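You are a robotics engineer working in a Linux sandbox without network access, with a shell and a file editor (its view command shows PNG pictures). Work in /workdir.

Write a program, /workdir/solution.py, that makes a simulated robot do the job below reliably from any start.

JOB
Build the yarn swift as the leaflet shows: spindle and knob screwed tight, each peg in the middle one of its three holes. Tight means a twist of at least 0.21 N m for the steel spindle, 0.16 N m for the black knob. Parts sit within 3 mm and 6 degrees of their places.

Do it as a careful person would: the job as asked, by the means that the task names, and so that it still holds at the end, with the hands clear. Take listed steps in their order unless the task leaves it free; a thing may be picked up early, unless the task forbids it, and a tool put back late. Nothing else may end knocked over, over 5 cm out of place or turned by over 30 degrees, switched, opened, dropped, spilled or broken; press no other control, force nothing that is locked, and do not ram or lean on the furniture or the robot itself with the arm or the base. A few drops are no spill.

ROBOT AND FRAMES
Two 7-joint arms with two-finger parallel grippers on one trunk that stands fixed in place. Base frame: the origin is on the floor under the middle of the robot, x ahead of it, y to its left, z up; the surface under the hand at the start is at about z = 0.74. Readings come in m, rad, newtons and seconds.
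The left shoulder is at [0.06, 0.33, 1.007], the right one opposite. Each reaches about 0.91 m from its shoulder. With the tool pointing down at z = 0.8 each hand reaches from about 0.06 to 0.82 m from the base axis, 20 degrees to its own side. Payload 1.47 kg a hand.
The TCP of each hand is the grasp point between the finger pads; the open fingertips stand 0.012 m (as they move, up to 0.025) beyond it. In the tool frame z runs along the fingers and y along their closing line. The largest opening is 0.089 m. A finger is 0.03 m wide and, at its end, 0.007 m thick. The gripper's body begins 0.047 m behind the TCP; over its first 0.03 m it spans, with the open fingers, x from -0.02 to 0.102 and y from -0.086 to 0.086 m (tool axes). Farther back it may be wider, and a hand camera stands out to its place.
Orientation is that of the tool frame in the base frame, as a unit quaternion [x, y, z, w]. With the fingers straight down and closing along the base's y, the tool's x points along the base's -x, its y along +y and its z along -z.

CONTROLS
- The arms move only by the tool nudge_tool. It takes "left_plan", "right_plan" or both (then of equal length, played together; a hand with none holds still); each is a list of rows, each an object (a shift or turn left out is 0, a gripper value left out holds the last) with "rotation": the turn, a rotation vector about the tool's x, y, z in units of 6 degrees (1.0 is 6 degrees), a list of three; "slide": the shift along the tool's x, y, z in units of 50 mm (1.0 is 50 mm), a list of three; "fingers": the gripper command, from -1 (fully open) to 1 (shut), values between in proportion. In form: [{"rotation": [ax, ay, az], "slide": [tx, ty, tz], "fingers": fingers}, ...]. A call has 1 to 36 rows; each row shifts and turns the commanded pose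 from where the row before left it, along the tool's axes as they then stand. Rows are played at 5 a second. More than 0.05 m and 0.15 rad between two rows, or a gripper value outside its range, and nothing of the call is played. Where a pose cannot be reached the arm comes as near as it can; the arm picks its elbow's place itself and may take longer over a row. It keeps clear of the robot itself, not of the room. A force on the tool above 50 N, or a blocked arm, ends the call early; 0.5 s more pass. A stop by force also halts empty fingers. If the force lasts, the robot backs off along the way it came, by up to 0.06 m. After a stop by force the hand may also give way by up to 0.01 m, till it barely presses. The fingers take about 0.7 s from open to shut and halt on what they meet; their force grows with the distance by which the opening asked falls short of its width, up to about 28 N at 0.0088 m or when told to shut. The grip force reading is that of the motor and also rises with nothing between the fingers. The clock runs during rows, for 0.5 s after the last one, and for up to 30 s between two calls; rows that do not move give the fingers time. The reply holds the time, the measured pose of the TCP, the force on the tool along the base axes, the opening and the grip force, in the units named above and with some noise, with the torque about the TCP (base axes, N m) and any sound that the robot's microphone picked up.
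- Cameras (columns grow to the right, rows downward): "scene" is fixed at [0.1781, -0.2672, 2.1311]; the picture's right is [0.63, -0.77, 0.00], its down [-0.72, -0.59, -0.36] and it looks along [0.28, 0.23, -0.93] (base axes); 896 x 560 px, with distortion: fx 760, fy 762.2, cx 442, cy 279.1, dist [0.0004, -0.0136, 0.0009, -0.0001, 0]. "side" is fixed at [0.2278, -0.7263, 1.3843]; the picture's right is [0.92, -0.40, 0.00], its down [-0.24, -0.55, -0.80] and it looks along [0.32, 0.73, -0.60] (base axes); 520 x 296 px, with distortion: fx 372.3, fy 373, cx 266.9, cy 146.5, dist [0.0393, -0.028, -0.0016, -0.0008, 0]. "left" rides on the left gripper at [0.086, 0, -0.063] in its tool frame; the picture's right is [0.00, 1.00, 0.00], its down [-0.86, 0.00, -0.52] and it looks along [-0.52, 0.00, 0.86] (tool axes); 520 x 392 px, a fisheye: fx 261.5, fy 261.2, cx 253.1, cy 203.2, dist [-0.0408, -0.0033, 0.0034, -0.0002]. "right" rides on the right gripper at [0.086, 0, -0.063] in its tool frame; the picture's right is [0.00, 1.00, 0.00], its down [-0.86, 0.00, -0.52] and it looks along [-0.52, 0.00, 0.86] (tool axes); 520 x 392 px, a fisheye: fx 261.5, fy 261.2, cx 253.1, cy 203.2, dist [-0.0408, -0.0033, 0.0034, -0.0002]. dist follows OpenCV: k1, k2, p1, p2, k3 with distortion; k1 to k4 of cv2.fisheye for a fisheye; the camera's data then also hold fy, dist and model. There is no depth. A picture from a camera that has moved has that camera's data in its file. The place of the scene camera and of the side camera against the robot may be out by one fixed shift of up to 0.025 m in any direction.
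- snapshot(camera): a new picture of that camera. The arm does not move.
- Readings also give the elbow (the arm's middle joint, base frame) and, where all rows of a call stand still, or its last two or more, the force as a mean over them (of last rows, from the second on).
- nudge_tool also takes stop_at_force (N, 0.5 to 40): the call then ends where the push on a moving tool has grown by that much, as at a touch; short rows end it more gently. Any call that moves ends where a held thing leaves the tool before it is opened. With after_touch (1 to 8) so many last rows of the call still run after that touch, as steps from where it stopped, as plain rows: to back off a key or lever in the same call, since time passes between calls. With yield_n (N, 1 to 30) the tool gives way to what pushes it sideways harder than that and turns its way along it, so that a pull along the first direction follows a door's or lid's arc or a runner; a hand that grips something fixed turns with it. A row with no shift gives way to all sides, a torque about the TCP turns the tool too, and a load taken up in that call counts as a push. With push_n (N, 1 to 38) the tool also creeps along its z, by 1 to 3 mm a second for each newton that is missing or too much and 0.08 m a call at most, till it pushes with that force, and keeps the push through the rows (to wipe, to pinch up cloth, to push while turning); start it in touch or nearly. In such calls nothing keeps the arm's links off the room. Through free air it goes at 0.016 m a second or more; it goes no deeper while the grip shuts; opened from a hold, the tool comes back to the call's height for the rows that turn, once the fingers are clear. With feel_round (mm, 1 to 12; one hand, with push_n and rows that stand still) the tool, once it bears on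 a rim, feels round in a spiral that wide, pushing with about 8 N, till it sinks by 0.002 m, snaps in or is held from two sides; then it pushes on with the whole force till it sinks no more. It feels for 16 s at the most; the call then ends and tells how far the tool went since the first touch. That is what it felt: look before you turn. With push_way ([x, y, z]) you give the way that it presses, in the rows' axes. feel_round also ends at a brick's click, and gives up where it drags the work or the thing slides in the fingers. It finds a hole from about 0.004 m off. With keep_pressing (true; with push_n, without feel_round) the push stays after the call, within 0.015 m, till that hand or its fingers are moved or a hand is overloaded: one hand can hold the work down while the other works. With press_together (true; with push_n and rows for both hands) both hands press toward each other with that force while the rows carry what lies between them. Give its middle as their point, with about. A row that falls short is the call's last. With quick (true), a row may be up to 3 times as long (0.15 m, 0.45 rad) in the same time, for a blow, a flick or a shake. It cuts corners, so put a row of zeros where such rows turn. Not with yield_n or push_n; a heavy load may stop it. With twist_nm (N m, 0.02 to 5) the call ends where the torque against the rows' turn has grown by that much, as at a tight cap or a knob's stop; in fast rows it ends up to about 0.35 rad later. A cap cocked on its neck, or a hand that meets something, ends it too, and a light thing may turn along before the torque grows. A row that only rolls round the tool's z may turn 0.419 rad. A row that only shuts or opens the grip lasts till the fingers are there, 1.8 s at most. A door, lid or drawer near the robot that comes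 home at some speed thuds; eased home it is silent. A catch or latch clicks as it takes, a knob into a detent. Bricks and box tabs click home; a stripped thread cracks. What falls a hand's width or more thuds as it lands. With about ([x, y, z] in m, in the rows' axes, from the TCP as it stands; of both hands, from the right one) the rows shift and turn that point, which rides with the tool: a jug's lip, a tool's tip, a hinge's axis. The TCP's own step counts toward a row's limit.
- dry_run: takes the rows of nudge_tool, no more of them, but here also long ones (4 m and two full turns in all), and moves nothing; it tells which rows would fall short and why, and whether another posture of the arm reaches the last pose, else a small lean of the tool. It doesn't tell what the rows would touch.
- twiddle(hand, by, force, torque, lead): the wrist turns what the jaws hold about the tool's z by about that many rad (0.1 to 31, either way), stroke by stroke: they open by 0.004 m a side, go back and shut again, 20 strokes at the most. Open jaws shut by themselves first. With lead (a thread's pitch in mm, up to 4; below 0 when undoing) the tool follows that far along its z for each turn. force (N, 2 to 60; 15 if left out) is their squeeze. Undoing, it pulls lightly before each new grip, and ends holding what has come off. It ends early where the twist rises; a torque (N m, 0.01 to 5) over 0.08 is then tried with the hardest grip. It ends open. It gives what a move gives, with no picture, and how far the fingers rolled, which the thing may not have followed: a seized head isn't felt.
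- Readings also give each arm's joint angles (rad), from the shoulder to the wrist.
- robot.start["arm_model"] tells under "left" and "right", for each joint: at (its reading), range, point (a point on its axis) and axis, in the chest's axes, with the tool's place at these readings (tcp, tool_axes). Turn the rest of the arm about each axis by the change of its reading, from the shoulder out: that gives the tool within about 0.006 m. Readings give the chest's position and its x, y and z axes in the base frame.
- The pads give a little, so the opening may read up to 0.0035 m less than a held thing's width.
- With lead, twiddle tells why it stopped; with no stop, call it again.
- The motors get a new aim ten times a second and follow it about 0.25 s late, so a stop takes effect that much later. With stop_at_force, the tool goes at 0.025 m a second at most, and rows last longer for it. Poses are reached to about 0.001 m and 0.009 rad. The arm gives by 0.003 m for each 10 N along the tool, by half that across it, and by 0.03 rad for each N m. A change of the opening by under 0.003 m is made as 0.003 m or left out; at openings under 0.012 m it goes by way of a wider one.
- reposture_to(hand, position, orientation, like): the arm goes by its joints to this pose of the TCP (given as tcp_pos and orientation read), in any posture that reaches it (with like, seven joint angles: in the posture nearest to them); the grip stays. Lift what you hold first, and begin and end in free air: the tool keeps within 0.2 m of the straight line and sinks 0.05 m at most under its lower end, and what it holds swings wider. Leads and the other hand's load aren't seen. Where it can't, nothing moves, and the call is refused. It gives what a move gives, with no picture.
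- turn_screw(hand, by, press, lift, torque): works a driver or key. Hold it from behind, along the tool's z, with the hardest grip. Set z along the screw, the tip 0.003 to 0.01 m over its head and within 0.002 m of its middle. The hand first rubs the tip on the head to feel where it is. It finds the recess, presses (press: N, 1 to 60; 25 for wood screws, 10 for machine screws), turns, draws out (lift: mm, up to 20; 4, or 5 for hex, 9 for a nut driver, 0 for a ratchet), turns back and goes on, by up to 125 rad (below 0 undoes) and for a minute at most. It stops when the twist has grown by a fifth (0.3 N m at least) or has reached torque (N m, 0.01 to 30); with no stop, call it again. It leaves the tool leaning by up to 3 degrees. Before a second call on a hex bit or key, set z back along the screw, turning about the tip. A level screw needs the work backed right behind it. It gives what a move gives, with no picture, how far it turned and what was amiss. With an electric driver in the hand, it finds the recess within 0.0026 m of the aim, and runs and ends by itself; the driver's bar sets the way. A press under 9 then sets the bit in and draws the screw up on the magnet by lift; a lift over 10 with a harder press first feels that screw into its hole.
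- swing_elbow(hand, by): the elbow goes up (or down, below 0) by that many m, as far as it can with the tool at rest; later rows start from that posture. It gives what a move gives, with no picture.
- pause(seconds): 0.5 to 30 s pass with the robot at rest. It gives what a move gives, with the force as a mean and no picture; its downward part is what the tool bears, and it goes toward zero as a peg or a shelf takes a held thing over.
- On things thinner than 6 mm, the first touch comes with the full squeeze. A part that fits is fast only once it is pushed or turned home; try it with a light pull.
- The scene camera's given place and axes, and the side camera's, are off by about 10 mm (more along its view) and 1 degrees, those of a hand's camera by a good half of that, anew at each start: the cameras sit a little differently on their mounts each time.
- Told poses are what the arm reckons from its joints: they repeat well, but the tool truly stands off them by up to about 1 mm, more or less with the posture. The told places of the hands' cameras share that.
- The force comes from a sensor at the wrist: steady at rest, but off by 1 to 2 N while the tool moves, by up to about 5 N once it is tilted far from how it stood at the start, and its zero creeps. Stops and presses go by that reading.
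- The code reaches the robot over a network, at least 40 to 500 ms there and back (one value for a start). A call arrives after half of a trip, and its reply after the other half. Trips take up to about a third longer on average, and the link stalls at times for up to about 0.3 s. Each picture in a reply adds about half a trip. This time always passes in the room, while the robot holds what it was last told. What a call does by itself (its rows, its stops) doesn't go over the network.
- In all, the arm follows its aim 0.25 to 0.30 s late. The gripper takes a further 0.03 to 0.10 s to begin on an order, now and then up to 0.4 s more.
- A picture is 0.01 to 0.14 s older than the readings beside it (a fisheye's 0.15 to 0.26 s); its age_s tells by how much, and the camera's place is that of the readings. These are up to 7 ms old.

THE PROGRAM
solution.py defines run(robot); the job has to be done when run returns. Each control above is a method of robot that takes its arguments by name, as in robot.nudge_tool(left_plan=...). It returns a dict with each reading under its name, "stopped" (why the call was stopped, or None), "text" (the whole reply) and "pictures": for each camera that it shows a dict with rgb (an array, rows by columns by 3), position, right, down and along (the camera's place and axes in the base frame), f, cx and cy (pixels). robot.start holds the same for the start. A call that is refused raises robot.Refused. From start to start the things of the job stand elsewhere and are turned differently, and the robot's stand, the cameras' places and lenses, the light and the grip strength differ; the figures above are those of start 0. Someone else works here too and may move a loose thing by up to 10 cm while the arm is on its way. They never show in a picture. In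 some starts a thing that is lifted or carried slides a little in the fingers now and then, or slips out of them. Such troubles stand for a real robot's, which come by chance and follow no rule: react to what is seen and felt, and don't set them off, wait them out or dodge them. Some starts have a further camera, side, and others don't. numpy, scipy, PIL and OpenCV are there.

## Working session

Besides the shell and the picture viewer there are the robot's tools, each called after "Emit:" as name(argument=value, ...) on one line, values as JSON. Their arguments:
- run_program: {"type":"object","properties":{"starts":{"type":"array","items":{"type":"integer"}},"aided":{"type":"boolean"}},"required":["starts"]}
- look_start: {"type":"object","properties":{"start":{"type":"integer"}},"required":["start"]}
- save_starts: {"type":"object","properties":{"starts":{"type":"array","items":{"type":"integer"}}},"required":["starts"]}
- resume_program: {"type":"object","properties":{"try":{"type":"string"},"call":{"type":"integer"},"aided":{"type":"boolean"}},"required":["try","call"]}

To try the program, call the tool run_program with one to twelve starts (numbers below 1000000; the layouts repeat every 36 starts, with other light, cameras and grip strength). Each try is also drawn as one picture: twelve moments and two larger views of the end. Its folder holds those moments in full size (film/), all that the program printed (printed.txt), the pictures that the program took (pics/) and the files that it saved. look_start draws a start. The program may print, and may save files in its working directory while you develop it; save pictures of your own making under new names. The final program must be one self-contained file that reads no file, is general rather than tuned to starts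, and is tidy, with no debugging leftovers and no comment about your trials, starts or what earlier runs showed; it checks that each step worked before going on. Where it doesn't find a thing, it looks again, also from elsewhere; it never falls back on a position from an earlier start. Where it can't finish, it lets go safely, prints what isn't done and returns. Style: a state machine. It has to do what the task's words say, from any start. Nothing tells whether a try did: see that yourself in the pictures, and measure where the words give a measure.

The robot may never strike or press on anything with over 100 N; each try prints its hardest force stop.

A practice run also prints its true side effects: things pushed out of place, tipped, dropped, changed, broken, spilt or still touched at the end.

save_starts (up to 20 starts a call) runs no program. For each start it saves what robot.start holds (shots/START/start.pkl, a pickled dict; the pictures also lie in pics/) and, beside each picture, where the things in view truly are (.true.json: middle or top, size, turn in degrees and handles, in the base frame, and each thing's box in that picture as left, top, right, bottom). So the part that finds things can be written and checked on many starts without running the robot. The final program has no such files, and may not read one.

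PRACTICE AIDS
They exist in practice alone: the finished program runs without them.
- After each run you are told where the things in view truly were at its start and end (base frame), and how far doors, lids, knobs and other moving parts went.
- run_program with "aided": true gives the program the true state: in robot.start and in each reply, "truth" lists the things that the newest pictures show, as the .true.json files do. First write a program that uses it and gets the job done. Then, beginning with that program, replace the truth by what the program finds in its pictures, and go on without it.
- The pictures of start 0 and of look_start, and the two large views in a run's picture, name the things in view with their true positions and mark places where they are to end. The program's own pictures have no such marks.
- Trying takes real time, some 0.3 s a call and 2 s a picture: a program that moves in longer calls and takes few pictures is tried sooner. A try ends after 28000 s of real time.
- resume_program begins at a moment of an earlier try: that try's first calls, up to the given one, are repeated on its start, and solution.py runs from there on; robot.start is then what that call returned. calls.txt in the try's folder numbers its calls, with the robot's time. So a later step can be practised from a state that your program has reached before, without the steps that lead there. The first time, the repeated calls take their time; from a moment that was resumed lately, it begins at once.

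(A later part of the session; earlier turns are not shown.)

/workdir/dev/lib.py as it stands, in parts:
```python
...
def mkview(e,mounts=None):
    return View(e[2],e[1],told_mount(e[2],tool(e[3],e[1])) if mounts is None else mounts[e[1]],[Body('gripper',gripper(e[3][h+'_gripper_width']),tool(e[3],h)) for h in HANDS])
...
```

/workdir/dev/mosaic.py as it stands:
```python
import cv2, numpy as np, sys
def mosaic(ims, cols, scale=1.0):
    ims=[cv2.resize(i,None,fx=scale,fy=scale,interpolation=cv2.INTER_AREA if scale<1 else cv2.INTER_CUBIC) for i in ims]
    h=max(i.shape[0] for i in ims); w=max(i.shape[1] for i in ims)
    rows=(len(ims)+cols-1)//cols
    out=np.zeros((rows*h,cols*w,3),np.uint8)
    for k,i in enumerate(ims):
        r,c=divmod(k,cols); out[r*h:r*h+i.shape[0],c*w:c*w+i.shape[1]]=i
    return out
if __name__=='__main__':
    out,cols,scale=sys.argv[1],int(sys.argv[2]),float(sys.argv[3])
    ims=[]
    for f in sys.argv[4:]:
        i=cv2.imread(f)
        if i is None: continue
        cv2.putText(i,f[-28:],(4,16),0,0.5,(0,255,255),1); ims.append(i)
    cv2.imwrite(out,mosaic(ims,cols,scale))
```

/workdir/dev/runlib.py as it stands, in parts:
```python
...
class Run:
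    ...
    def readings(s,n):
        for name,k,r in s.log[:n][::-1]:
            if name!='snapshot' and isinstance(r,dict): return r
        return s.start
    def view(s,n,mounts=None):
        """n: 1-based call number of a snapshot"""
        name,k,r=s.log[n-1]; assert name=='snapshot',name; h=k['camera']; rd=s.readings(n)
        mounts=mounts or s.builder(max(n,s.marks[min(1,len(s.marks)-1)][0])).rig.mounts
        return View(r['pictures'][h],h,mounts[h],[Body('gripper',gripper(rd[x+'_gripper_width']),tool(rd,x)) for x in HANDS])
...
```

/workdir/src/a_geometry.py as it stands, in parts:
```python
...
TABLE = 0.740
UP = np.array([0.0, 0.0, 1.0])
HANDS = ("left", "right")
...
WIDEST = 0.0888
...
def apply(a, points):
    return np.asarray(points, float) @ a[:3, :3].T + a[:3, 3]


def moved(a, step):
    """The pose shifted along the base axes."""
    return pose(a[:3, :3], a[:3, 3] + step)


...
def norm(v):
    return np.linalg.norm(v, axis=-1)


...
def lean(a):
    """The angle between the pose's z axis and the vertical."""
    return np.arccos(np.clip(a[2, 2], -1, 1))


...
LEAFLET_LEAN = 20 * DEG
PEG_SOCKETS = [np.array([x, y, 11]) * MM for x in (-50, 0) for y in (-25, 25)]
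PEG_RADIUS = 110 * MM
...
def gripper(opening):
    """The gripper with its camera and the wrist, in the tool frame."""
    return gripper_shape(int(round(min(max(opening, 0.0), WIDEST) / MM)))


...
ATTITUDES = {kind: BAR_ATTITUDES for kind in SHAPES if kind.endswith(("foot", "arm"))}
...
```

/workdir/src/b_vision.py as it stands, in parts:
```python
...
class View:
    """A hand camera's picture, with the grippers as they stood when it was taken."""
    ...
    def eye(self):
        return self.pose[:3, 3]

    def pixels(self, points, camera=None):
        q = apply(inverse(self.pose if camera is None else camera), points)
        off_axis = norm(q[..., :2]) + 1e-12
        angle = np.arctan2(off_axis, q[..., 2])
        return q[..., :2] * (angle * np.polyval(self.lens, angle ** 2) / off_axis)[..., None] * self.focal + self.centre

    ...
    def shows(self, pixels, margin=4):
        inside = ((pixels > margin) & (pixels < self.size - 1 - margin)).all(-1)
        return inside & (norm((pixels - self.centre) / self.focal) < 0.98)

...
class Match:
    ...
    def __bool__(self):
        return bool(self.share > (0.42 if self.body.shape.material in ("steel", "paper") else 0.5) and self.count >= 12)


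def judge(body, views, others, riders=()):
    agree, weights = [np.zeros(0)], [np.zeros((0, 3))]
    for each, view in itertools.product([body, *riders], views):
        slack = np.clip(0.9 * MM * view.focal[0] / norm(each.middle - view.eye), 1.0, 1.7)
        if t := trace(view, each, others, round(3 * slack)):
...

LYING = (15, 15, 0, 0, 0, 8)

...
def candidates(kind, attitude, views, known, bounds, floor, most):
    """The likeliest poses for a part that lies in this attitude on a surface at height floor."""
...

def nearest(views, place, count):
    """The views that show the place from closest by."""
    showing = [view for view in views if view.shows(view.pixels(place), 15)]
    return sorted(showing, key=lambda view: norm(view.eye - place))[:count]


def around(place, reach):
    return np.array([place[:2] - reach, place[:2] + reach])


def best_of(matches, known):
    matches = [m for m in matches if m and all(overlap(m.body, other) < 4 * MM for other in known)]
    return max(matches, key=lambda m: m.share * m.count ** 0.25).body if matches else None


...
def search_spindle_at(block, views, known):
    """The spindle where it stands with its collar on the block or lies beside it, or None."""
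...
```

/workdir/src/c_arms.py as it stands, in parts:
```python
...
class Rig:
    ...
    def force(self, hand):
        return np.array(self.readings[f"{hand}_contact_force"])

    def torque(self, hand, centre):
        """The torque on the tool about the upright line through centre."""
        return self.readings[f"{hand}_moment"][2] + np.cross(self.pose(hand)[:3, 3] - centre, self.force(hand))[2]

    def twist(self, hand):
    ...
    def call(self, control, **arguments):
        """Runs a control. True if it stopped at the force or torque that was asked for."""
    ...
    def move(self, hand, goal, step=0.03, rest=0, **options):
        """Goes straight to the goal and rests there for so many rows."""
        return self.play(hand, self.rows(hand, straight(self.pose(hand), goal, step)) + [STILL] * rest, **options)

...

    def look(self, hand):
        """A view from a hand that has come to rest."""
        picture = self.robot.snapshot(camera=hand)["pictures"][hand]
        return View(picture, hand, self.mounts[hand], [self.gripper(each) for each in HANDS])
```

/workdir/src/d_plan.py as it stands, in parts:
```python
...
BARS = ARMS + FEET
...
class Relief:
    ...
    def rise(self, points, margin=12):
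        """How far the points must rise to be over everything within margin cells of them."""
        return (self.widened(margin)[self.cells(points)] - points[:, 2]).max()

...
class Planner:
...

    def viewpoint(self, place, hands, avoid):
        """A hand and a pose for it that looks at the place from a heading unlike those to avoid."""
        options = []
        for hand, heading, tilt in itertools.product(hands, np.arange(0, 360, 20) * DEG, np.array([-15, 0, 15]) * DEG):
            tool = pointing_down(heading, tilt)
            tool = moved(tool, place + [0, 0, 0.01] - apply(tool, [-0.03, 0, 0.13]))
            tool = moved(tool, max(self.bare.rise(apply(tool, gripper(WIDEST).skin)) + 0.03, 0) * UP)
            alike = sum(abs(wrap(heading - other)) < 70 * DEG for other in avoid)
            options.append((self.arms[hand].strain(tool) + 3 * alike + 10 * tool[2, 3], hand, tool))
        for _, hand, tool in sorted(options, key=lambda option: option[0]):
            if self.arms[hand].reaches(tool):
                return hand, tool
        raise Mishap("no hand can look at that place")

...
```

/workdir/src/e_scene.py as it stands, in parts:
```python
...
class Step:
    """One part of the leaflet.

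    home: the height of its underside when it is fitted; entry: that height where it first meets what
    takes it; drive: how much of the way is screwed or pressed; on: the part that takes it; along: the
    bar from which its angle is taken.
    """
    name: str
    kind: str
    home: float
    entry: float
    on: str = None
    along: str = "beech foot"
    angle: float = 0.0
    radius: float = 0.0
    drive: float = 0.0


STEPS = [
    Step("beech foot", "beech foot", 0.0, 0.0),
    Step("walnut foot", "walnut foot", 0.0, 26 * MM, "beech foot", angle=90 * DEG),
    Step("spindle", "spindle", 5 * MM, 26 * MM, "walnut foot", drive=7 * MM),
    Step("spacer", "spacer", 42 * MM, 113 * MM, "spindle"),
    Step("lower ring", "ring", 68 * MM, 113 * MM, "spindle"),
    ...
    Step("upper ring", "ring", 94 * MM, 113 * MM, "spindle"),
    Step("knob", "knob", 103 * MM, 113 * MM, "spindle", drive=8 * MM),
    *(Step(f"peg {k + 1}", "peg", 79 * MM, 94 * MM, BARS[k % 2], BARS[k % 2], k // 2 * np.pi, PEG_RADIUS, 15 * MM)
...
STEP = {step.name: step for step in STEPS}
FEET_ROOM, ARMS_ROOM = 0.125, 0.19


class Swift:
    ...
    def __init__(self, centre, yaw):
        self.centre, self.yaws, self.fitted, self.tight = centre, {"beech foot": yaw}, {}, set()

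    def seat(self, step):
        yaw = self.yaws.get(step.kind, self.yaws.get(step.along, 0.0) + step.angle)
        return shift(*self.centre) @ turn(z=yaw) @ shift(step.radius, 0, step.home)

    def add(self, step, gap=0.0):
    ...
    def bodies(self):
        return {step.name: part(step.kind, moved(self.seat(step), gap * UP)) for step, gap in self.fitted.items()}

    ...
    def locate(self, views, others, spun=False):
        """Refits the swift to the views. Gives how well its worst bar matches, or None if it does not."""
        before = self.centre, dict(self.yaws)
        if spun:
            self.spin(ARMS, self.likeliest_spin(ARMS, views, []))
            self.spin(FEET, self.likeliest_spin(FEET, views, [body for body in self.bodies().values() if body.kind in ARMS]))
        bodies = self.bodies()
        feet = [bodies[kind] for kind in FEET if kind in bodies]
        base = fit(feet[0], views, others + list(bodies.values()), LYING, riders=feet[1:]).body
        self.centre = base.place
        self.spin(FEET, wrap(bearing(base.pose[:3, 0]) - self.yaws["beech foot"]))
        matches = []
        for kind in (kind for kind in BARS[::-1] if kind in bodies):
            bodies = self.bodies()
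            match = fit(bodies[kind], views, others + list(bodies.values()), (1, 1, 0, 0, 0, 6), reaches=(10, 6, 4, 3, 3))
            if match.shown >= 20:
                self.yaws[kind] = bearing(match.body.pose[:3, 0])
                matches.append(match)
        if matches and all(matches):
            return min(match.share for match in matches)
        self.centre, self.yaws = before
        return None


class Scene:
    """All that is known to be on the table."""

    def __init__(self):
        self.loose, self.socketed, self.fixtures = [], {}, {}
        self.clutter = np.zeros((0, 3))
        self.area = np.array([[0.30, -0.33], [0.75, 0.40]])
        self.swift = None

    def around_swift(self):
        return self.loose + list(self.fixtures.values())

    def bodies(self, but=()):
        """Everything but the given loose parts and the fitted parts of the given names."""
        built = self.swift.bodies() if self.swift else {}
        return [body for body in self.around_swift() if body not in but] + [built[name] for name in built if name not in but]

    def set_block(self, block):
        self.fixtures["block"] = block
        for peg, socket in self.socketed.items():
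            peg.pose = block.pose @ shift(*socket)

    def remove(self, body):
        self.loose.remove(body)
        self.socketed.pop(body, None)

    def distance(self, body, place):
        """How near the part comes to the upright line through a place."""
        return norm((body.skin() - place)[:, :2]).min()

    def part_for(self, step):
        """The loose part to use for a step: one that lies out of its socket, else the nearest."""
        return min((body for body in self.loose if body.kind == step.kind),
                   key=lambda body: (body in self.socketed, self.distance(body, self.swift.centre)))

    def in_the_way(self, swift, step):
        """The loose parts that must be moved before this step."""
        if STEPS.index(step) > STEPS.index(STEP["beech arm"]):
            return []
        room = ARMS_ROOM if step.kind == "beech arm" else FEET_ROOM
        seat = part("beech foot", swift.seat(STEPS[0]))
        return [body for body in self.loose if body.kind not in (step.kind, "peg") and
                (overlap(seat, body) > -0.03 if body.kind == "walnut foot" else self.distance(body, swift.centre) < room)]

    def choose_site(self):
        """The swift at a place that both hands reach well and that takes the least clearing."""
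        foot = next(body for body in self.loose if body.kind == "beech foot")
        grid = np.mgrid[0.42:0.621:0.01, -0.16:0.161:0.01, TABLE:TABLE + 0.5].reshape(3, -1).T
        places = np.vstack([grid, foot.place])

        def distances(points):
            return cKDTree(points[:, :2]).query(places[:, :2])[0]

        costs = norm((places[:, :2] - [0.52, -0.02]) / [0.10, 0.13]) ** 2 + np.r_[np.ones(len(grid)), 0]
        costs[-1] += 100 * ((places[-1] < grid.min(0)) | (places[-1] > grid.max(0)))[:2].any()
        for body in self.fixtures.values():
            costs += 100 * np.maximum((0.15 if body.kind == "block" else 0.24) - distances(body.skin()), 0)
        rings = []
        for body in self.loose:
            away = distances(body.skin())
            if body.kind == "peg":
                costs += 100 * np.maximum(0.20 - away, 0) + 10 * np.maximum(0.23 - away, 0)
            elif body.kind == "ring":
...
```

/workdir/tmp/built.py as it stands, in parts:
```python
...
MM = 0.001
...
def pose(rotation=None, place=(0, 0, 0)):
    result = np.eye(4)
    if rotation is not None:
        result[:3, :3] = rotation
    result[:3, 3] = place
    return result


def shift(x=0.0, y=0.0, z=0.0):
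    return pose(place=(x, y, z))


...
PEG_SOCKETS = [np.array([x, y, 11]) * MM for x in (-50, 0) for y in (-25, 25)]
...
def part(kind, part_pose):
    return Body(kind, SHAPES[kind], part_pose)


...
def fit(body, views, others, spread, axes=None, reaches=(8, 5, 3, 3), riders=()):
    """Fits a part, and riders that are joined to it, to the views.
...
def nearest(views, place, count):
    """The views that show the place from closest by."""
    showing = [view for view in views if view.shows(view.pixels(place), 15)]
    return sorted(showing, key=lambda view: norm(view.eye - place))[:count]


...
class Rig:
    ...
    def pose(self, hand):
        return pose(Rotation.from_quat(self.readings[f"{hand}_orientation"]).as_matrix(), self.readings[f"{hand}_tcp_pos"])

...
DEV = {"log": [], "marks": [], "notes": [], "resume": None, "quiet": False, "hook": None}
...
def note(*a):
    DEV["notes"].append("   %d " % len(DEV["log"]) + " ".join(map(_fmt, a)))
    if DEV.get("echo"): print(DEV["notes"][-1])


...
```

View /workdir/runs/024_start0/film.png

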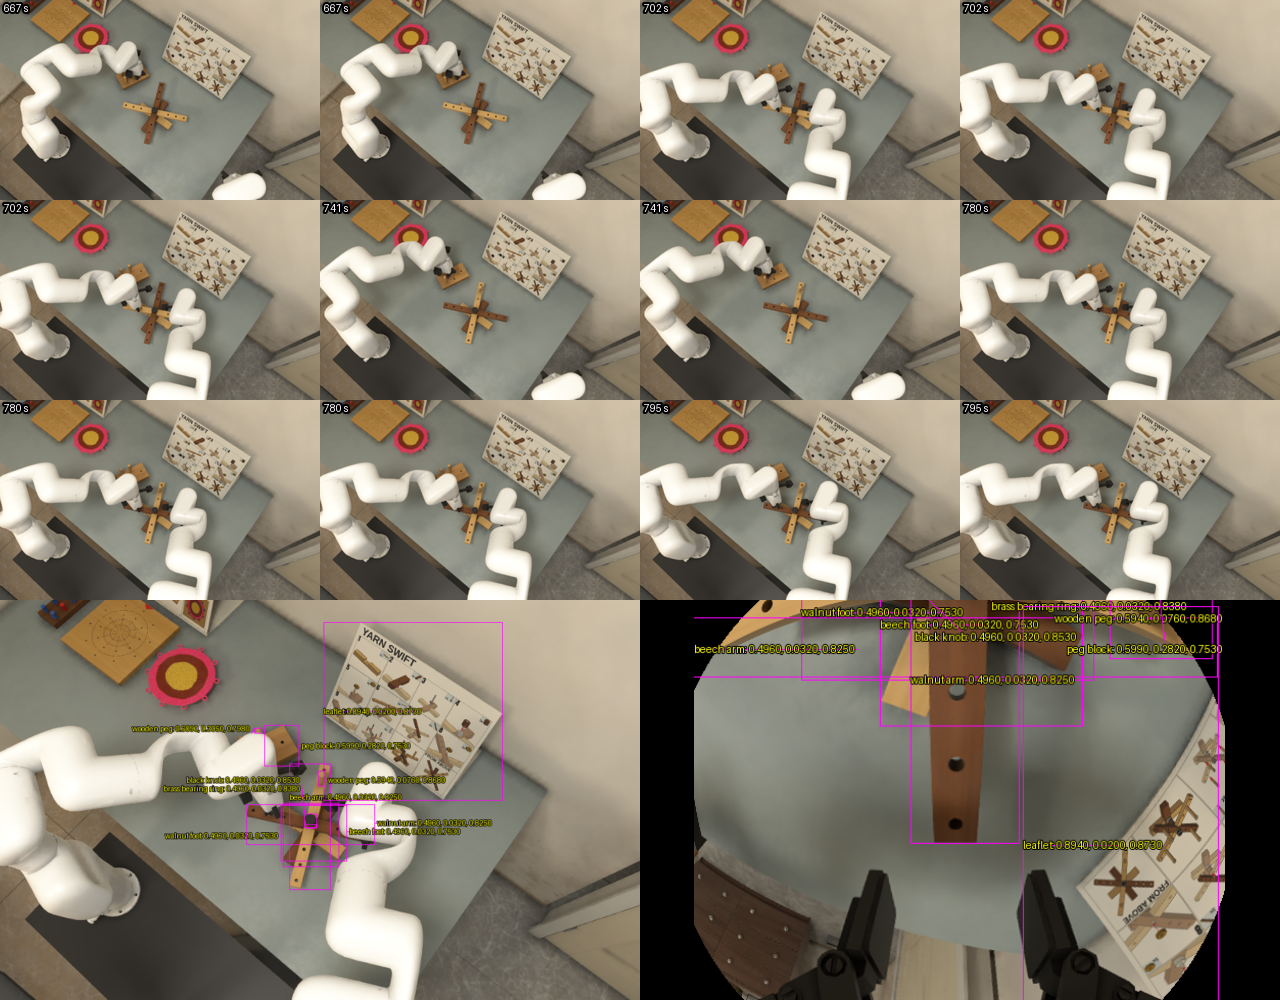

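```bash
cd /workdir/dev; python3 -c "
from runlib import *
for name in ('021_start0','022_start0','023_start0','024_start0'):
    R=Run(name); print(name)
    for i,(n,k,r) in enumerate(R.log):
        if n=='snapshot':
            T=[t for t in r.get('truth',[]) if t['name'] in('wooden peg','beech arm','walnut arm') and 'centre' in t and t['centre'][2]>0.81]
            if any(t['name']=='wooden peg' for t in T): print(i+1,[(t['name'][:8],t['centre'],t['tilt']) for t in T])
"; grep -v swift ../runs/022_start0/notes.txt | head -70
```

```text
021_start0
129 [('beech ar', [0.493, 0.035, 0.825], 0), ('walnut a', [0.494, 0.035, 0.825], 0), ('wooden p', [0.589, 0.259, 0.828], 0)]
022_start0
8 [('beech ar', [0.493, 0.035, 0.825], 0), ('walnut a', [0.494, 0.035, 0.825], 0), ('wooden p', [0.445, 0.135, 0.906], 0)]
17 [('beech ar', [0.494, 0.034, 0.825], 0), ('walnut a', [0.494, 0.034, 0.825], 0), ('wooden p', [0.45, 0.132, 0.873], 3)]
20 [('beech ar', [0.494, 0.034, 0.825], 0), ('walnut a', [0.494, 0.034, 0.825], 0), ('wooden p', [0.45, 0.132, 0.873], 3)]
25 [('beech ar', [0.494, 0.034, 0.825], 0), ('walnut a', [0.494, 0.034, 0.825], 0), ('wooden p', [0.591, 0.082, 0.873], 3)]
27 [('beech ar', [0.494, 0.034, 0.825], 0), ('walnut a', [0.494, 0.034, 0.825], 0), ('wooden p', [0.591, 0.082, 0.873], 3)]
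32 [('beech ar', [0.494, 0.034, 0.825], 0), ('walnut a', [0.494, 0.034, 0.825], 0), ('wooden p', [0.543, 0.279, 0.828], 0), ('wooden p', [0.591, 0.082, 0.873], 3)]
36 [('beech ar', [0.494, 0.034, 0.825], 0), ('walnut a', [0.494, 0.034, 0.825], 0), ('wooden p', [0.446, 0.133, 0.906], 0), ('wooden p', [0.591, 0.081, 0.873], 3)]
44 [('beech ar', [0.494, 0.034, 0.825], 0), ('walnut a', [0.495, 0.034, 0.825], 0), ('wooden p', [0.449, 0.132, 0.866], 2), ('wooden p', [0.592, 0.079, 0.873], 3)]
47 [('beech ar', [0.494, 0.034, 0.825], 0), ('walnut a', [0.495, 0.034, 0.825], 0), ('wooden p', [0.449, 0.132, 0.866], 2), ('wooden p', [0.592, 0.079, 0.873], 3)]
53 [('beech ar', [0.495, 0.033, 0.825], 0), ('walnut a', [0.495, 0.033, 0.825], 0), ('wooden p', [0.593, 0.08, 0.866], 2), ('wooden p', [0.54, -0.065, 0.873], 3)]
55 [('beech ar', [0.495, 0.033, 0.825], 0), ('walnut a', [0.495, 0.033, 0.825], 0), ('wooden p', [0.593, 0.08, 0.866], 2), ('wooden p', [0.54, -0.065, 0.873], 3)]
60 [('beech ar', [0.495, 0.033, 0.825], 0), ('walnut a', [0.495, 0.033, 0.825], 0), ('wooden p', [0.593, 0.08, 0.866], 2), ('wooden p', [0.608, 0.305, 0.828], 0), ('wooden p', [0.54, -0.065, 0.873], 3)]
64 [('beech ar', [0.495, 0.033, 0.825], 0), ('walnut a', [0.495, 0.033, 0.825], 0), ('wooden p', [0.592, 0.08, 0.866], 2), ('wooden p', [0.446, 0.134, 0.907], 1), ('wooden p', [0.538, -0.065, 0.874], 3)]
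72 [('beech ar', [0.495, 0.033, 0.825], 0), ('walnut a', [0.495, 0.033, 0.825], 0), ('wooden p', [0.593, 0.08, 0.866], 2), ('wooden p', [0.45, 0.132, 0.866], 2), ('wooden p', [0.539, -0.065, 0.873], 3)]
75 [('beech ar', [0.495, 0.033, 0.825], 0), ('walnut a', [0.495, 0.033, 0.825], 0), ('wooden p', [0.593, 0.08, 0.866], 2), ('wooden p', [0.45, 0.132, 0.866], 2), ('wooden p', [0.539, -0.065, 0.873], 3)]
80 [('beech ar', [0.496, 0.033, 0.825], 0), ('walnut a', [0.496, 0.033, 0.825], 0), ('wooden p', [0.542, -0.065, 0.866], 2), ('wooden p', [0.593, 0.081, 0.866], 2), ('wooden p', [0.399, -0.014, 0.873], 3)]
82 [('beech ar', [0.496, 0.033, 0.825], 0), ('walnut a', [0.496, 0.033, 0.825], 0), ('wooden p', [0.542, -0.065, 0.866], 2), ('wooden p', [0.593, 0.081, 0.866], 2), ('wooden p', [0.399, -0.014, 0.873], 3)]
87 [('beech ar', [0.496, 0.033, 0.825], 0), ('walnut a', [0.496, 0.033, 0.825], 0), ('wooden p', [0.563, 0.325, 0.828], 0), ('wooden p', [0.542, -0.065, 0.866], 2), ('wooden p', [0.593, 0.081, 0.866], 2), ('wooden p', [0.399, -0.014, 0.873], 3)]
92 [('beech ar', [0.496, 0.033, 0.825], 0), ('walnut a', [0.496, 0.033, 0.825], 0), ('wooden p', [0.447, 0.133, 0.906], 0), ('wooden p', [0.541, -0.066, 0.866], 2), ('wooden p', [0.593, 0.081, 0.866], 2), ('wooden p', [0.399, -0.014, 0.873], 3)]
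101 [('beech ar', [0.496, 0.033, 0.825], 0), ('walnut a', [0.496, 0.033, 0.825], 0), ('wooden p', [0.451, 0.132, 0.866], 1), ('wooden p', [0.541, -0.066, 0.866], 2), ('wooden p', [0.594, 0.08, 0.866], 2), ('wooden p', [0.399, -0.013, 0.873], 3)]
104 [('beech ar', [0.496, 0.033, 0.825], 0), ('walnut a', [0.496, 0.033, 0.825], 0), ('wooden p', [0.451, 0.132, 0.866], 1), ('wooden p', [0.541, -0.066, 0.866], 2), ('wooden p', [0.594, 0.08, 0.866], 2), ('wooden p', [0.399, -0.013, 0.873], 3)]
109 [('beech ar', [0.496, 0.032, 0.825], 0), ('walnut a', [0.497, 0.033, 0.825], 0), ('wooden p', [0.572, 0.112, 0.866], 1), ('wooden p', [0.422, -0.046, 0.866], 2), ('wooden p', [0.575, -0.042, 0.866], 2), ('wooden p', [0.419, 0.107, 0.873], 3)]
111 [('beech ar', [0.496, 0.032, 0.825], 0), ('walnut a', [0.497, 0.033, 0.825], 0), ('wooden p', [0.572, 0.112, 0.866], 1), ('wooden p', [0.422, -0.046, 0.866], 2), ('wooden p', [0.575, -0.042, 0.866], 2), ('wooden p', [0.419, 0.107, 0.873], 3)]
114 [('beech ar', [0.496, 0.032, 0.825], 0), ('walnut a', [0.497, 0.033, 0.825], 0), ('wooden p', [0.572, 0.112, 0.866], 1), ('wooden p', [0.422, -0.046, 0.866], 2), ('wooden p', [0.575, -0.042, 0.866], 2), ('wooden p', [0.419, 0.107, 0.873], 3)]
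023_start0
7 [('beech ar', [0.493, 0.035, 0.825], 0), ('walnut a', [0.494, 0.035, 0.825], 0), ('wooden p', [0.446, 0.135, 0.906], 0)]
22 [('beech ar', [0.494, 0.035, 0.825], 0), ('walnut a', [0.494, 0.035, 0.825], 0), ('wooden p', [0.448, 0.134, 0.875], 0)]
25 [('beech ar', [0.494, 0.035, 0.825], 0), ('walnut a', [0.494, 0.035, 0.825], 0), ('wooden p', [0.448, 0.134, 0.875], 0)]
31 [('beech ar', [0.495, 0.034, 0.825], 0), ('walnut a', [0.495, 0.034, 0.825], 0), ('wooden p', [0.593, 0.082, 0.875], 0)]
33 [('beech ar', [0.495, 0.034, 0.825], 0), ('walnut a', [0.495, 0.034, 0.825], 0), ('wooden p', [0.593, 0.082, 0.875], 0)]
38 [('beech ar', [0.495, 0.034, 0.825], 0), ('walnut a', [0.495, 0.034, 0.825], 0), ('wooden p', [0.543, 0.279, 0.828], 0), ('wooden p', [0.593, 0.082, 0.875], 0)]
43 [('beech ar', [0.495, 0.034, 0.825], 0), ('walnut a', [0.494, 0.034, 0.825], 0), ('wooden p', [0.446, 0.134, 0.907], 0), ('wooden p', [0.593, 0.08, 0.875], 1)]
61 [('beech ar', [0.495, 0.034, 0.825], 0), ('walnut a', [0.495, 0.034, 0.825], 0), ('wooden p', [0.45, 0.133, 0.875], 1), ('wooden p', [0.594, 0.08, 0.875], 0)]
024_start0
7 [('beech ar', [0.493, 0.035, 0.825], 0), ('walnut a', [0.494, 0.035, 0.825], 0), ('wooden p', [0.445, 0.135, 0.906], 0)]
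23 [('beech ar', [0.495, 0.034, 0.825], 0), ('walnut a', [0.495, 0.034, 0.825], 0), ('wooden p', [0.451, 0.131, 0.868], 6)]
26 [('beech ar', [0.495, 0.034, 0.825], 0), ('walnut a', [0.495, 0.034, 0.825], 0), ('wooden p', [0.451, 0.131, 0.868], 6)]
31 [('beech ar', [0.495, 0.033, 0.825], 0), ('walnut a', [0.495, 0.033, 0.825], 0), ('wooden p', [0.592, 0.079, 0.868], 6)]
33 [('beech ar', [0.495, 0.033, 0.825], 0), ('walnut a', [0.495, 0.033, 0.825], 0), ('wooden p', [0.592, 0.079, 0.868], 6)]
38 [('beech ar', [0.495, 0.033, 0.825], 0), ('walnut a', [0.495, 0.033, 0.825], 0), ('wooden p', [0.543, 0.278, 0.828], 0), ('wooden p', [0.592, 0.079, 0.868], 6)]
43 [('beech ar', [0.495, 0.033, 0.825], 0), ('walnut a', [0.495, 0.033, 0.825], 0), ('wooden p', [0.447, 0.133, 0.906], 0), ('wooden p', [0.592, 0.078, 0.868], 6)]
61 [('beech ar', [0.496, 0.032, 0.825], 0), ('walnut a', [0.496, 0.032, 0.825], 0), ('wooden p', [0.45, 0.129, 0.868], 4), ('wooden p', [0.594, 0.076, 0.868], 5)]
1 t=669 MOUNT peg 1
   6 grip 27.90 28.10 [1.0 -0.20 0.60]
   8 load [-0.86 0.02 -0.01] [-0.04 -0.13 -0.00] 1.00 15
   8 aim beech arm [-1.3 -0.42 -0.00] 0.98 120
   13 press 8 [0.64 0.66 7.9] [-0.60 1.0 0.60] [1.2 0.0 1.0]
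   14 press 14 [1.2 -0.24 3.7] [0.0 1.4 1.0] [1.4 -0.30 1.3]
16 t=702 CHECK peg 1
   17 check [-0.58 -1.9 1.1] 0.91 38 41
17 t=702 TURN_ARMS peg 2
   17 turn walnut arm left 1.63 -90.06
   22 grip 27.90 27.70 [-0.30 0.70 1.0]
   23 turned 0.05 [-1.0 -0.20 0.70]
25 t=724 FETCH peg 2
   25 plan left left 1.36 0.00 0.87 44.00
   27 sight block [-0.70 0.22 -0.00] 0.99 106
   29 grip 13.50 28.20 [-0.60 0.60 0.90]
30 t=736 MOUNT peg 2
   34 grip 27.90 27.80 [1.0 0.0 1.1]
   36 load [-0.62 -0.05 -0.00] [-0.08 -0.10 -0.00] 1.00 14
   36 aim walnut arm [0.05 -0.82 -0.00] 0.82 130
   40 press 8 [0.08 0.55 8.4] [-0.60 0.40 0.40] [1.1 0.10 1.2]
   41 press 14 [0.28 0.05 -3.4] [-1.0 1.2 2.2] [1.3 -0.20 1.7]
43 t=767 CHECK peg 2
   44 check [0.01 -1.4 -3.7] 1.00 37 38
44 t=767 TURN_ARMS peg 3
   44 turn beech arm left 1.64 -90.61
   50 grip 27.90 27.70 [-0.50 0.70 0.70]
   51 turned 0.07 [-2.3 0.60 1.0]
53 t=790 FETCH peg 3
   53 plan left left 1.48 0.00 0.87 44.00
   55 sight block [-0.11 0.02 -0.00] 0.98 129
   57 grip 13.50 27.50 [-1.1 0.70 1.0]
58 t=802 MOUNT peg 3
   62 grip 27.90 27.90 [1.6 0.20 1.1]
   64 load [-1.1 0.00 -0.01] [-0.04 -0.18 0.00] 0.97 16
   64 aim beech arm [-0.73 -0.86 -0.00] 0.98 120
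   68 press 8 [0.66 0.47 0.00] [-1.1 1.2 1.7] [1.6 0.10 1.5]
   69 press 14 [0.46 0.67 -3.4] [-1.1 1.6 2.1] [1.8 0.20 1.5]
71 t=832 CHECK peg 3
   72 check [-0.32 -2.0 -2.6] 0.98 38 39
72 t=832 TURN_ARMS peg 4
   72 turn walnut arm left 1.34 -90.25
   77 grip 27.90 28.00 [-0.80 0.90 0.80]
   78 turned 0.02 [-1.6 1.4 1.4]
80 t=854 FETCH peg 4
   80 plan left left 1.39 0.00 0.87 44.00
   82 sight block [-0.32 0.22 -0.00] 0.98 133
   84 grip 14.10 27.50 [-0.80 0.90 0.80]
85 t=866 MOUNT peg 4
   90 grip 27.90 27.70 [1.9 -0.10 0.90]
   92 load [-0.32 -0.06 -0.00] [-0.09 -0.07 -0.00] 0.81 13
   92 aim walnut arm [0.05 -0.99 -0.00] 0.85 131
   97 press 8 [-0.16 0.40 -1.2] [-0.90 1.3 1.8] [2.0 -0.30 1.9]
   98 press 14 [0.74 0.50 -2.6] [-0.50 1.3 1.9] [2.1 -0.10 1.9]
100 t=899 CHECK peg 4
   101 check [0.04 -1.1 -2.2] 1.00 37 37
101 t=899 TURN_ARMS peg 4
   101 turn beech arm left 1.75 -69.44
   106 grip 27.90 28.20 [-0.60 0.70 0.70]
   107 turned 0.00 [-1.5 0.30 0.80]
109 t=921 INSPECT peg 4
```

```bash
cd /workdir/dev; cat t8.py | head -40; python3 - <<'E'
import pickle
K=pickle.load(open('/workdir/tmp/known014.pkl','rb')); print(list(K)[:2], [k for k,p in K[list(K)[0]]])
E
ls ../runs/014_start0; grep -l "left the tool" ../runs/*/* 2>/dev/null | head
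```

```text
from lib import *
C=pickle.load(open('/workdir/tmp/cal014.pkl','rb')); KK=pickle.load(open('/workdir/tmp/known014.pkl','rb')); ims=[]
for d in sorted(glob.glob('/workdir/runs/014_*')):
    L=pickle.load(open(d+'/log.pkl','rb')); M,bars=C[d]; T=truths(L); t=[t for t in T if t[0]=='spindle'][0]
    V=[mkview(e,M) for e in L if e[0]=='survey']; K=[part(*k) for k in KK[d] if k[0]!='spindle']; t0=time.time()
    blk=search_block(V,K[:4]); ok=norm(blk.pose[:3,0]-K[4].pose[:3,0])<0.1
    b=search_spindle_at(K[4],V,K); t1=time.time()-t0
    if b is None: print(d,'none'); continue
    m=judge(b,V,K); e=[e for e in L if e[0]=='steel spindle']; s=''
    if e:
        v=mkview(e[0],M); m2=fit(b,[v],K,LYING if lean(b.pose)>1 else (5,5,0.5,3,3,0)); s='close %s %.2f/%d'%(((m2.body.middle-t[1])*1000).round(1),m2.share,m2.count)
        p=v.pixels(t[1]); ims.append(cv2.getRectSubPix(drawfit(v,[m2.body],2,K),(330,330),tuple(map(float,p*2))))
    print(d[-7:],ok,((b.middle-t[1])*1000).round(0),'lean %.0f (%d)'%(lean(b.pose)/DEG,t[3]),'%.2f/%d'%(m.share,m.count),s,'%.1f'%t1)
    KK[d]=[(k.kind,k.pose) for k in K+[b]]
pickle.dump(KK,open('/workdir/tmp/known014.pkl','wb'))
cv2.imwrite('/workdir/tmp/m.png',mosaic(ims,4,1))
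['/workdir/runs/014_start0', '/workdir/runs/014_start11'] ['beech arm', 'walnut arm', 'beech foot', 'walnut foot', 'block', 'peg', 'peg', 'peg', 'peg', 'leaflet', 'spacer', 'ring', 'ring', 'knob', 'spindle']
calls.txt
film
film.png
log.pkl
pics
printed.txt
solution.py
start.pkl
../runs/009_start3/printed.txt
../runs/015_start0/solution.py
../runs/016_start0/solution.py
../runs/017_start0/solution.py
../runs/018_start0/solution.py
../runs/019_start0/solution.py
../runs/020_start0/solution.py
../runs/021_start0/solution.py
../runs/022_start0/solution.py
../runs/023_start0/solution.py
```

```bash
cd /workdir/dev; grep -B3 -A6 "left the tool" ../runs/009_start3/printed.txt | cut -c1-400 | head -30; cat > t30.py <<'E'
from lib import *
C=pickle.load(open('/workdir/tmp/cal014.pkl','rb')); KK=pickle.load(open('/workdir/tmp/known014.pkl','rb'))
for d in sorted(glob.glob('/workdir/runs/014_*')):
    L=pickle.load(open(d+'/log.pkl','rb')); M,bars=C[d]
    V=[mkview(e,M) for e in L if e[0]=='survey']; K=[part(*k) for k in KK[d]]; blk=K[4]; out=[]
    for s in PEG_SOCKETS+[np.array([55,0,11])*MM, np.array([25,25,11])*MM]:
        p=part('peg',blk.pose@shift(*s)); oth=[k for k in K if k.kind!='peg']
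        m=fit(p,nearest(V,p.middle,5),oth,(1,1,1,1,1,0),reaches=(4,3)); out.append('%.2f/%d/%d'%(m.share,m.count,m.shown))
    print(d[-7:],out)
E
python3 t30.py
```

```text
   err mm [0.3 0.4 0.6] deg [-0.04 -0.16 -0.16] F [0.0, 0.1, 0.0] M [-0.02, -0.01, -0.01] w 0.026 q [0.202, 0.951, 0.0, 1.073, -0.002, 1.115, -0.843]
pause real 1.26 t 285.4 pics [] stopped None
snapshot real 0.58 t None pics ['right'] stopped None
nudge_tool real 2.01 t 287.2 pics [] stopped stopped in row 6 (right hand): the held thing left the tool; the commanded pose is now the measured one
   err mm [ -0.7  -0.9 -18.8] deg [ 0.    0.   -0.16] F [-0.1, 0.3, -0.1] M [-0.05, -0.04, 0.0] w 0.0 q [0.197, 0.892, 0.007, 0.794, -0.007, 1.456, -0.843]
  >> lifted p [0.7323, -0.1936, 0.9412] F [-0.1, 0.3, -0.1] None M [-0.05, -0.04, 0.0] w 0.0 g 23.0 stop stopped in row 6 (right hand): the held thing left the tool; the commanded pose is now the measured one
      ['heard: thud', 'stopped in row 6 (right hand): the held thing left the tool; the commanded pose is now the measured one']
nudge_tool real 1.94 t 289.6 pics [] stopped None
   err mm [-0.5  0.1  0.6] deg [-0.17 -0.38  0.15] F [-0.1, -0.2, 0.4] M [0.02, -0.02, 0.0] w 0.0 q [0.604, 0.667, -0.045, 1.121, 0.023, 1.351, 0.211]
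nudge_tool real 1.04 t 291.0 pics [] stopped None
   err mm [ 0.1  0.  -0.5] deg [ 0.3   0.29 -0.3 ] F [-0.2, -0.1, 0.4] M [0.01, -0.04, 0.0] w 0.0 q [0.595, 0.7, -0.037, 1.255, 0.035, 1.19, 0.209]
nudge_tool real 0.99 t 291.9 pics [] stopped None
nudge_tool real 0.59 t 292.8 pics [] stopped None
_start0 ['0.94/47/50', '1.00/92/93', '0.77/22/28', '0.97/78/80', '0.03/6/71', '0.00/1/81']
start11 ['0.74/56/61', '0.98/109/111', '0.67/40/51', '0.89/91/100', '0.00/1/95', '0.09/15/93']
start12 ['0.65/19/26', '0.98/77/79', '0.50/10/18', '0.95/77/80', '0.02/3/68', '0.01/1/61']
_start2 ['0.76/73/88', '0.80/81/96', '0.78/70/87', '0.90/80/87', '0.10/9/76', '0.04/7/91']
start20 ['0.93/20/21', '1.00/52/52', '0.56/6/10', '0.97/48/49', '0.00/1/82', '0.07/10/58']
start22 ['0.80/7/9', '0.90/69/77', '1.00/7/7', '0.96/72/75', '0.00/0/42', '0.03/5/87']
start25 ['0.60/60/73', '0.94/91/96', '0.88/60/67', '0.79/53/65', '0.01/1/91', '0.17/13/62']
start31 ['0.65/29/43', '0.90/104/113', '0.69/39/45', '0.90/80/88', '0.11/8/72', '0.01/4/87']
start33 ['0.82/14/16', '0.96/63/65', '0.88/11/13', '0.93/40/42', '0.01/4/85', '0.00/0/35']
start34 ['0.81/18/21', '0.98/77/79', '0.83/6/7', '0.95/37/39', '0.00/0/37', '0.06/2/36']
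_start7 ['0.89/13/14', '0.98/74/75', '1.00/10/10', '0.98/77/78', '0.00/0/44', '0.01/1/60']
_start8 ['0.57/14/20', '0.97/67/68', '0.50/4/8', '0.97/62/63', '0.02/4/82', '0.01/1/35']
```

```bash
cd /workdir && cp -r src tmp/src_ctx5 && python3 - <<'E'
import re
def sub(path, old, new, count=1):
    s=open(path).read(); assert s.count(old)>=1, (path, old[:60]); open(path,'w').write(s.replace(old,new,count))

# ---------------- vision
V='src/b_vision.py'
sub(V,'''        return bool(self.share > (0.42 if self.body.shape.material in ("steel", "paper") else 0.5) and self.count >= 12)
''','''        return bool(self.share > (0.42 if self.body.shape.material in ("steel", "paper") else 0.5) and self.count >= 12)

    @property
    def refuted(self):
        """Whether the pictures show the place well, and the part is not there."""
        return self.shown >= 25 and self.share < 0.3
''')
sub(V,'''def nearest(views, place, count):
    """The views that show the place from closest by."""
    showing = [view for view in views if view.shows(view.pixels(place), 15)]
''','''def nearest(views, place, count, reach=1.0):
    """The views that show the place from closest by."""
    showing = [view for view in views if view.shows(view.pixels(place), 15) and norm(view.eye - place) < reach]
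''')

# ---------------- arms
A='src/c_arms.py'
sub(A,'''        """The torque on the tool about the upright line through centre."""
        return self.readings[f"{hand}_moment"][2] + np.cross(self.pose(hand)[:3, 3] - centre, self.force(hand))[2]
''','''        """The mean torque on the resting tool about the upright line through centre."""
        samples = []
        for _ in range(2):
            self.call("pause", seconds=0.5)
            samples.append(self.readings[f"{hand}_moment"][2] + np.cross(self.pose(hand)[:3, 3] - centre, self.force(hand))[2])
        return np.mean(samples)
''')
sub(A,'''    def look(self, hand):
        """A view from a hand that has come to rest."""
        picture = self.robot.snapshot(camera=hand)["pictures"][hand]
        return View(picture, hand, self.mounts[hand], [self.gripper(each) for each in HANDS])
''','''    def look(self, hand, covers=()):
        """A view from a hand that has come to rest. covers: what else is in the picture and to be left out."""
        picture = self.robot.snapshot(camera=hand)["pictures"][hand]
        return View(picture, hand, self.mounts[hand], [*map(self.gripper, HANDS), *covers])
''')

# ---------------- planner
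P='src/d_plan.py'
sub(P,'''    def viewpoint(self, place, hands, avoid):
        """A hand and a pose for it that looks at the place from a heading unlike those to avoid."""
''','''    def viewpoint(self, place, hands, points, avoid):
        """A hand and a pose for it that looks at the place from a heading unlike those to avoid.

        The points ride on the tool and stay clear of everything.
        """
''')
sub(P,"self.bare.rise(apply(tool, gripper(WIDEST).skin)) + 0.03","self.bare.rise(apply(tool, points)) + 0.03")

# ---------------- scene
S='src/e_scene.py'
sub(S,'''    bar from which its angle is taken.
''','''    bar from which its angle is taken; torque: the twist at which it is tight.
''')
sub(S,'''    drive: float = 0.0
''','''    drive: float = 0.0
    torque: float = 0.0
''')
sub(S,'drive=7 * MM)','drive=7 * MM, torque=0.21)')
sub(S,'drive=8 * MM)','drive=8 * MM, torque=0.16)')
sub(S,'''FEET_ROOM, ARMS_ROOM = 0.125, 0.19
''','''FEET_ROOM, ARMS_ROOM = 0.125, 0.19
SEARCH_ORDER = (*BARS, "block", "peg", "leaflet", "spacer", "ring", "knob", "spindle")
''')
sub(S,'''{"beech foot": yaw}, {}, set()
''','''{"beech foot": yaw}, {}, set()
        self.lost = False

    def pending(self):
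        return [step for step in STEPS if step not in self.fitted]
''')
sub(S,'''        self.centre, self.yaws = before
        return None
''','''        self.centre, self.yaws = before
        return None

    def search(self, views, others):
        """Looks for the swift around its last place; True if it is found."""
        close, before = nearest(views, self.centre, 4), self.centre
        if self.locate(close, others) or self.locate(close, others, spun=True):
            return True
        top = STEP["beech arm" if STEP["beech arm"] in self.fitted else "beech foot"]
        for guess in candidates(top.kind, np.eye(4), views, others, around(before, 0.32), TABLE + top.home, 4):
            self.centre = guess[:3, 3] - top.home * UP
            if self.locate(nearest(views, self.centre, 4), others, spun=True):
                return True
        self.centre = before
        return False

    def recover(self, views, others):
        """Finds the lost swift again, if need be without the bar that was fitted last."""
        self.lost = not self.search(views, others)
        last = list(self.fitted)[-1]
        if self.lost and last.kind in BARS:
            gap = self.fitted.pop(last)
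            if self.fitted and not self.search(views, others):
                self.fitted[last] = gap
            else:
                self.lost = False
''')
sub(S,'''    def remove(self, body):
        self.loose.remove(body)
        self.socketed.pop(body, None)
''','''    def remove(self, body):
        """Forgets a loose part, or the block with the pegs in it."""
        if body.kind == "block":
            del self.fixtures["block"]
            for peg in list(self.socketed):
                self.remove(peg)
        else:
            self.loose.remove(body)
            self.socketed.pop(body, None)

    def missing(self, carried):
        """The kinds of thing whose place is not known, one entry for each."""
        wanted = Counter(["block", "leaflet"] + [step.kind for step in (self.swift.pending() if self.swift else STEPS)])
        wanted -= Counter(body.kind for body in self.around_swift() + carried)
        return ["swift"] * bool(self.swift and self.swift.lost) + sorted(wanted.elements(), key=SEARCH_ORDER.index)

    def take_stock(self, views, carried):
        """Brings the scene up to date with the views. Gives the kinds that are still missing."""
        if self.swift and self.swift.lost:
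            self.swift.recover(views, self.around_swift())
        for body in [body for body in self.around_swift() if body.kind != "leaflet"]:
            if body in self.around_swift():
                self.verify(body, nearest(views, body.middle, 4, 0.45))
        for kind in self.missing(carried):
            if kind != "swift":
                self.find(kind, views)
        return self.missing(carried)

    def verify(self, body, views):
        """Refits a thing, or forgets it if it is gone."""
        match = fit(body, views, self.bodies(), STANDING if body in self.socketed else LYING, reaches=(5, 4, 3, 3))
        if match.refuted:
            note("gone", body.kind, match.share, match.shown)  #DEV
            self.remove(body)
        elif match and body not in self.socketed:
            self.move(body, match.body.pose)

    def find(self, kind, views):
        """Searches for one missing thing and adds it to the scene."""
        known, block = self.bodies(), self.fixtures.get("block")
        if kind in ("block", "leaflet"):
            if found := (search_block if kind == "block" else search_leaflet)(views, known):
                self.fixtures[kind] = found
            return
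        if kind == "peg" and block:
            sockets = [socket for socket in PEG_SOCKETS if socket not in self.socketed.values()]
            pegs = [part(kind, block.pose @ shift(*socket)) for socket in sockets]
            shares = [fit(peg, nearest(views, peg.middle, 5), known, STANDING, reaches=(4, 3)).share for peg in pegs]
            if max(shares, default=0) > 0.35:
                self.loose.append(pegs[np.argmax(shares)])
                self.socketed[self.loose[-1]] = sockets[np.argmax(shares)]
                return
        found = (kind == "spindle" and block and search_spindle_at(block, views, known)
                 or search(kind, ATTITUDES[kind][:1], views, known)
                 or self.search_seats(kind, views, known)
                 or search(kind, ATTITUDES[kind][1:], views, known))
        note("find", kind, found and found.middle * 1000, found and np.degrees(lean(found.pose)))  #DEV
        if found:
            self.loose.append(found)

    def search_seats(self, kind, views, known):
        """A part that has come to rest at, or over, its seat in the swift, or None."""
        steps = [step for step in self.swift.pending()[:4] if step.kind == kind] if self.swift else []
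        guesses = [part(kind, moved(self.swift.seat(step), height * UP))
                   for step in steps for height in {0.0, step.drive, step.entry - step.home}]
        return best_of([fit(guess, nearest(views, guess.middle, 4), known, (1, 1, 2, 2, 2, 3)) for guess in guesses], known)
''')
sub(S,'''    def set_block(self, block):
        self.fixtures["block"] = block
        for peg, socket in self.socketed.items():
            peg.pose = block.pose @ shift(*socket)
''','''    def move(self, body, new_pose):
        """Gives a thing a new pose; the pegs go with their block."""
        body.pose = new_pose
        for peg, socket in self.socketed.items():
            peg.pose = self.fixtures["block"].pose @ shift(*socket)
''')
sub('src/a_geometry.py','PEG_SOCKETS = [np.array([x, y, 11]) * MM for','PEG_SOCKETS = [(x * MM, y * MM, 11 * MM) for')
sub(V,'LYING = (15, 15, 0, 0, 0, 8)','LYING, STANDING = (15, 15, 0, 0, 0, 8), (1, 1, 1, 1, 1, 0)')
E
```

```text
(no output)
```

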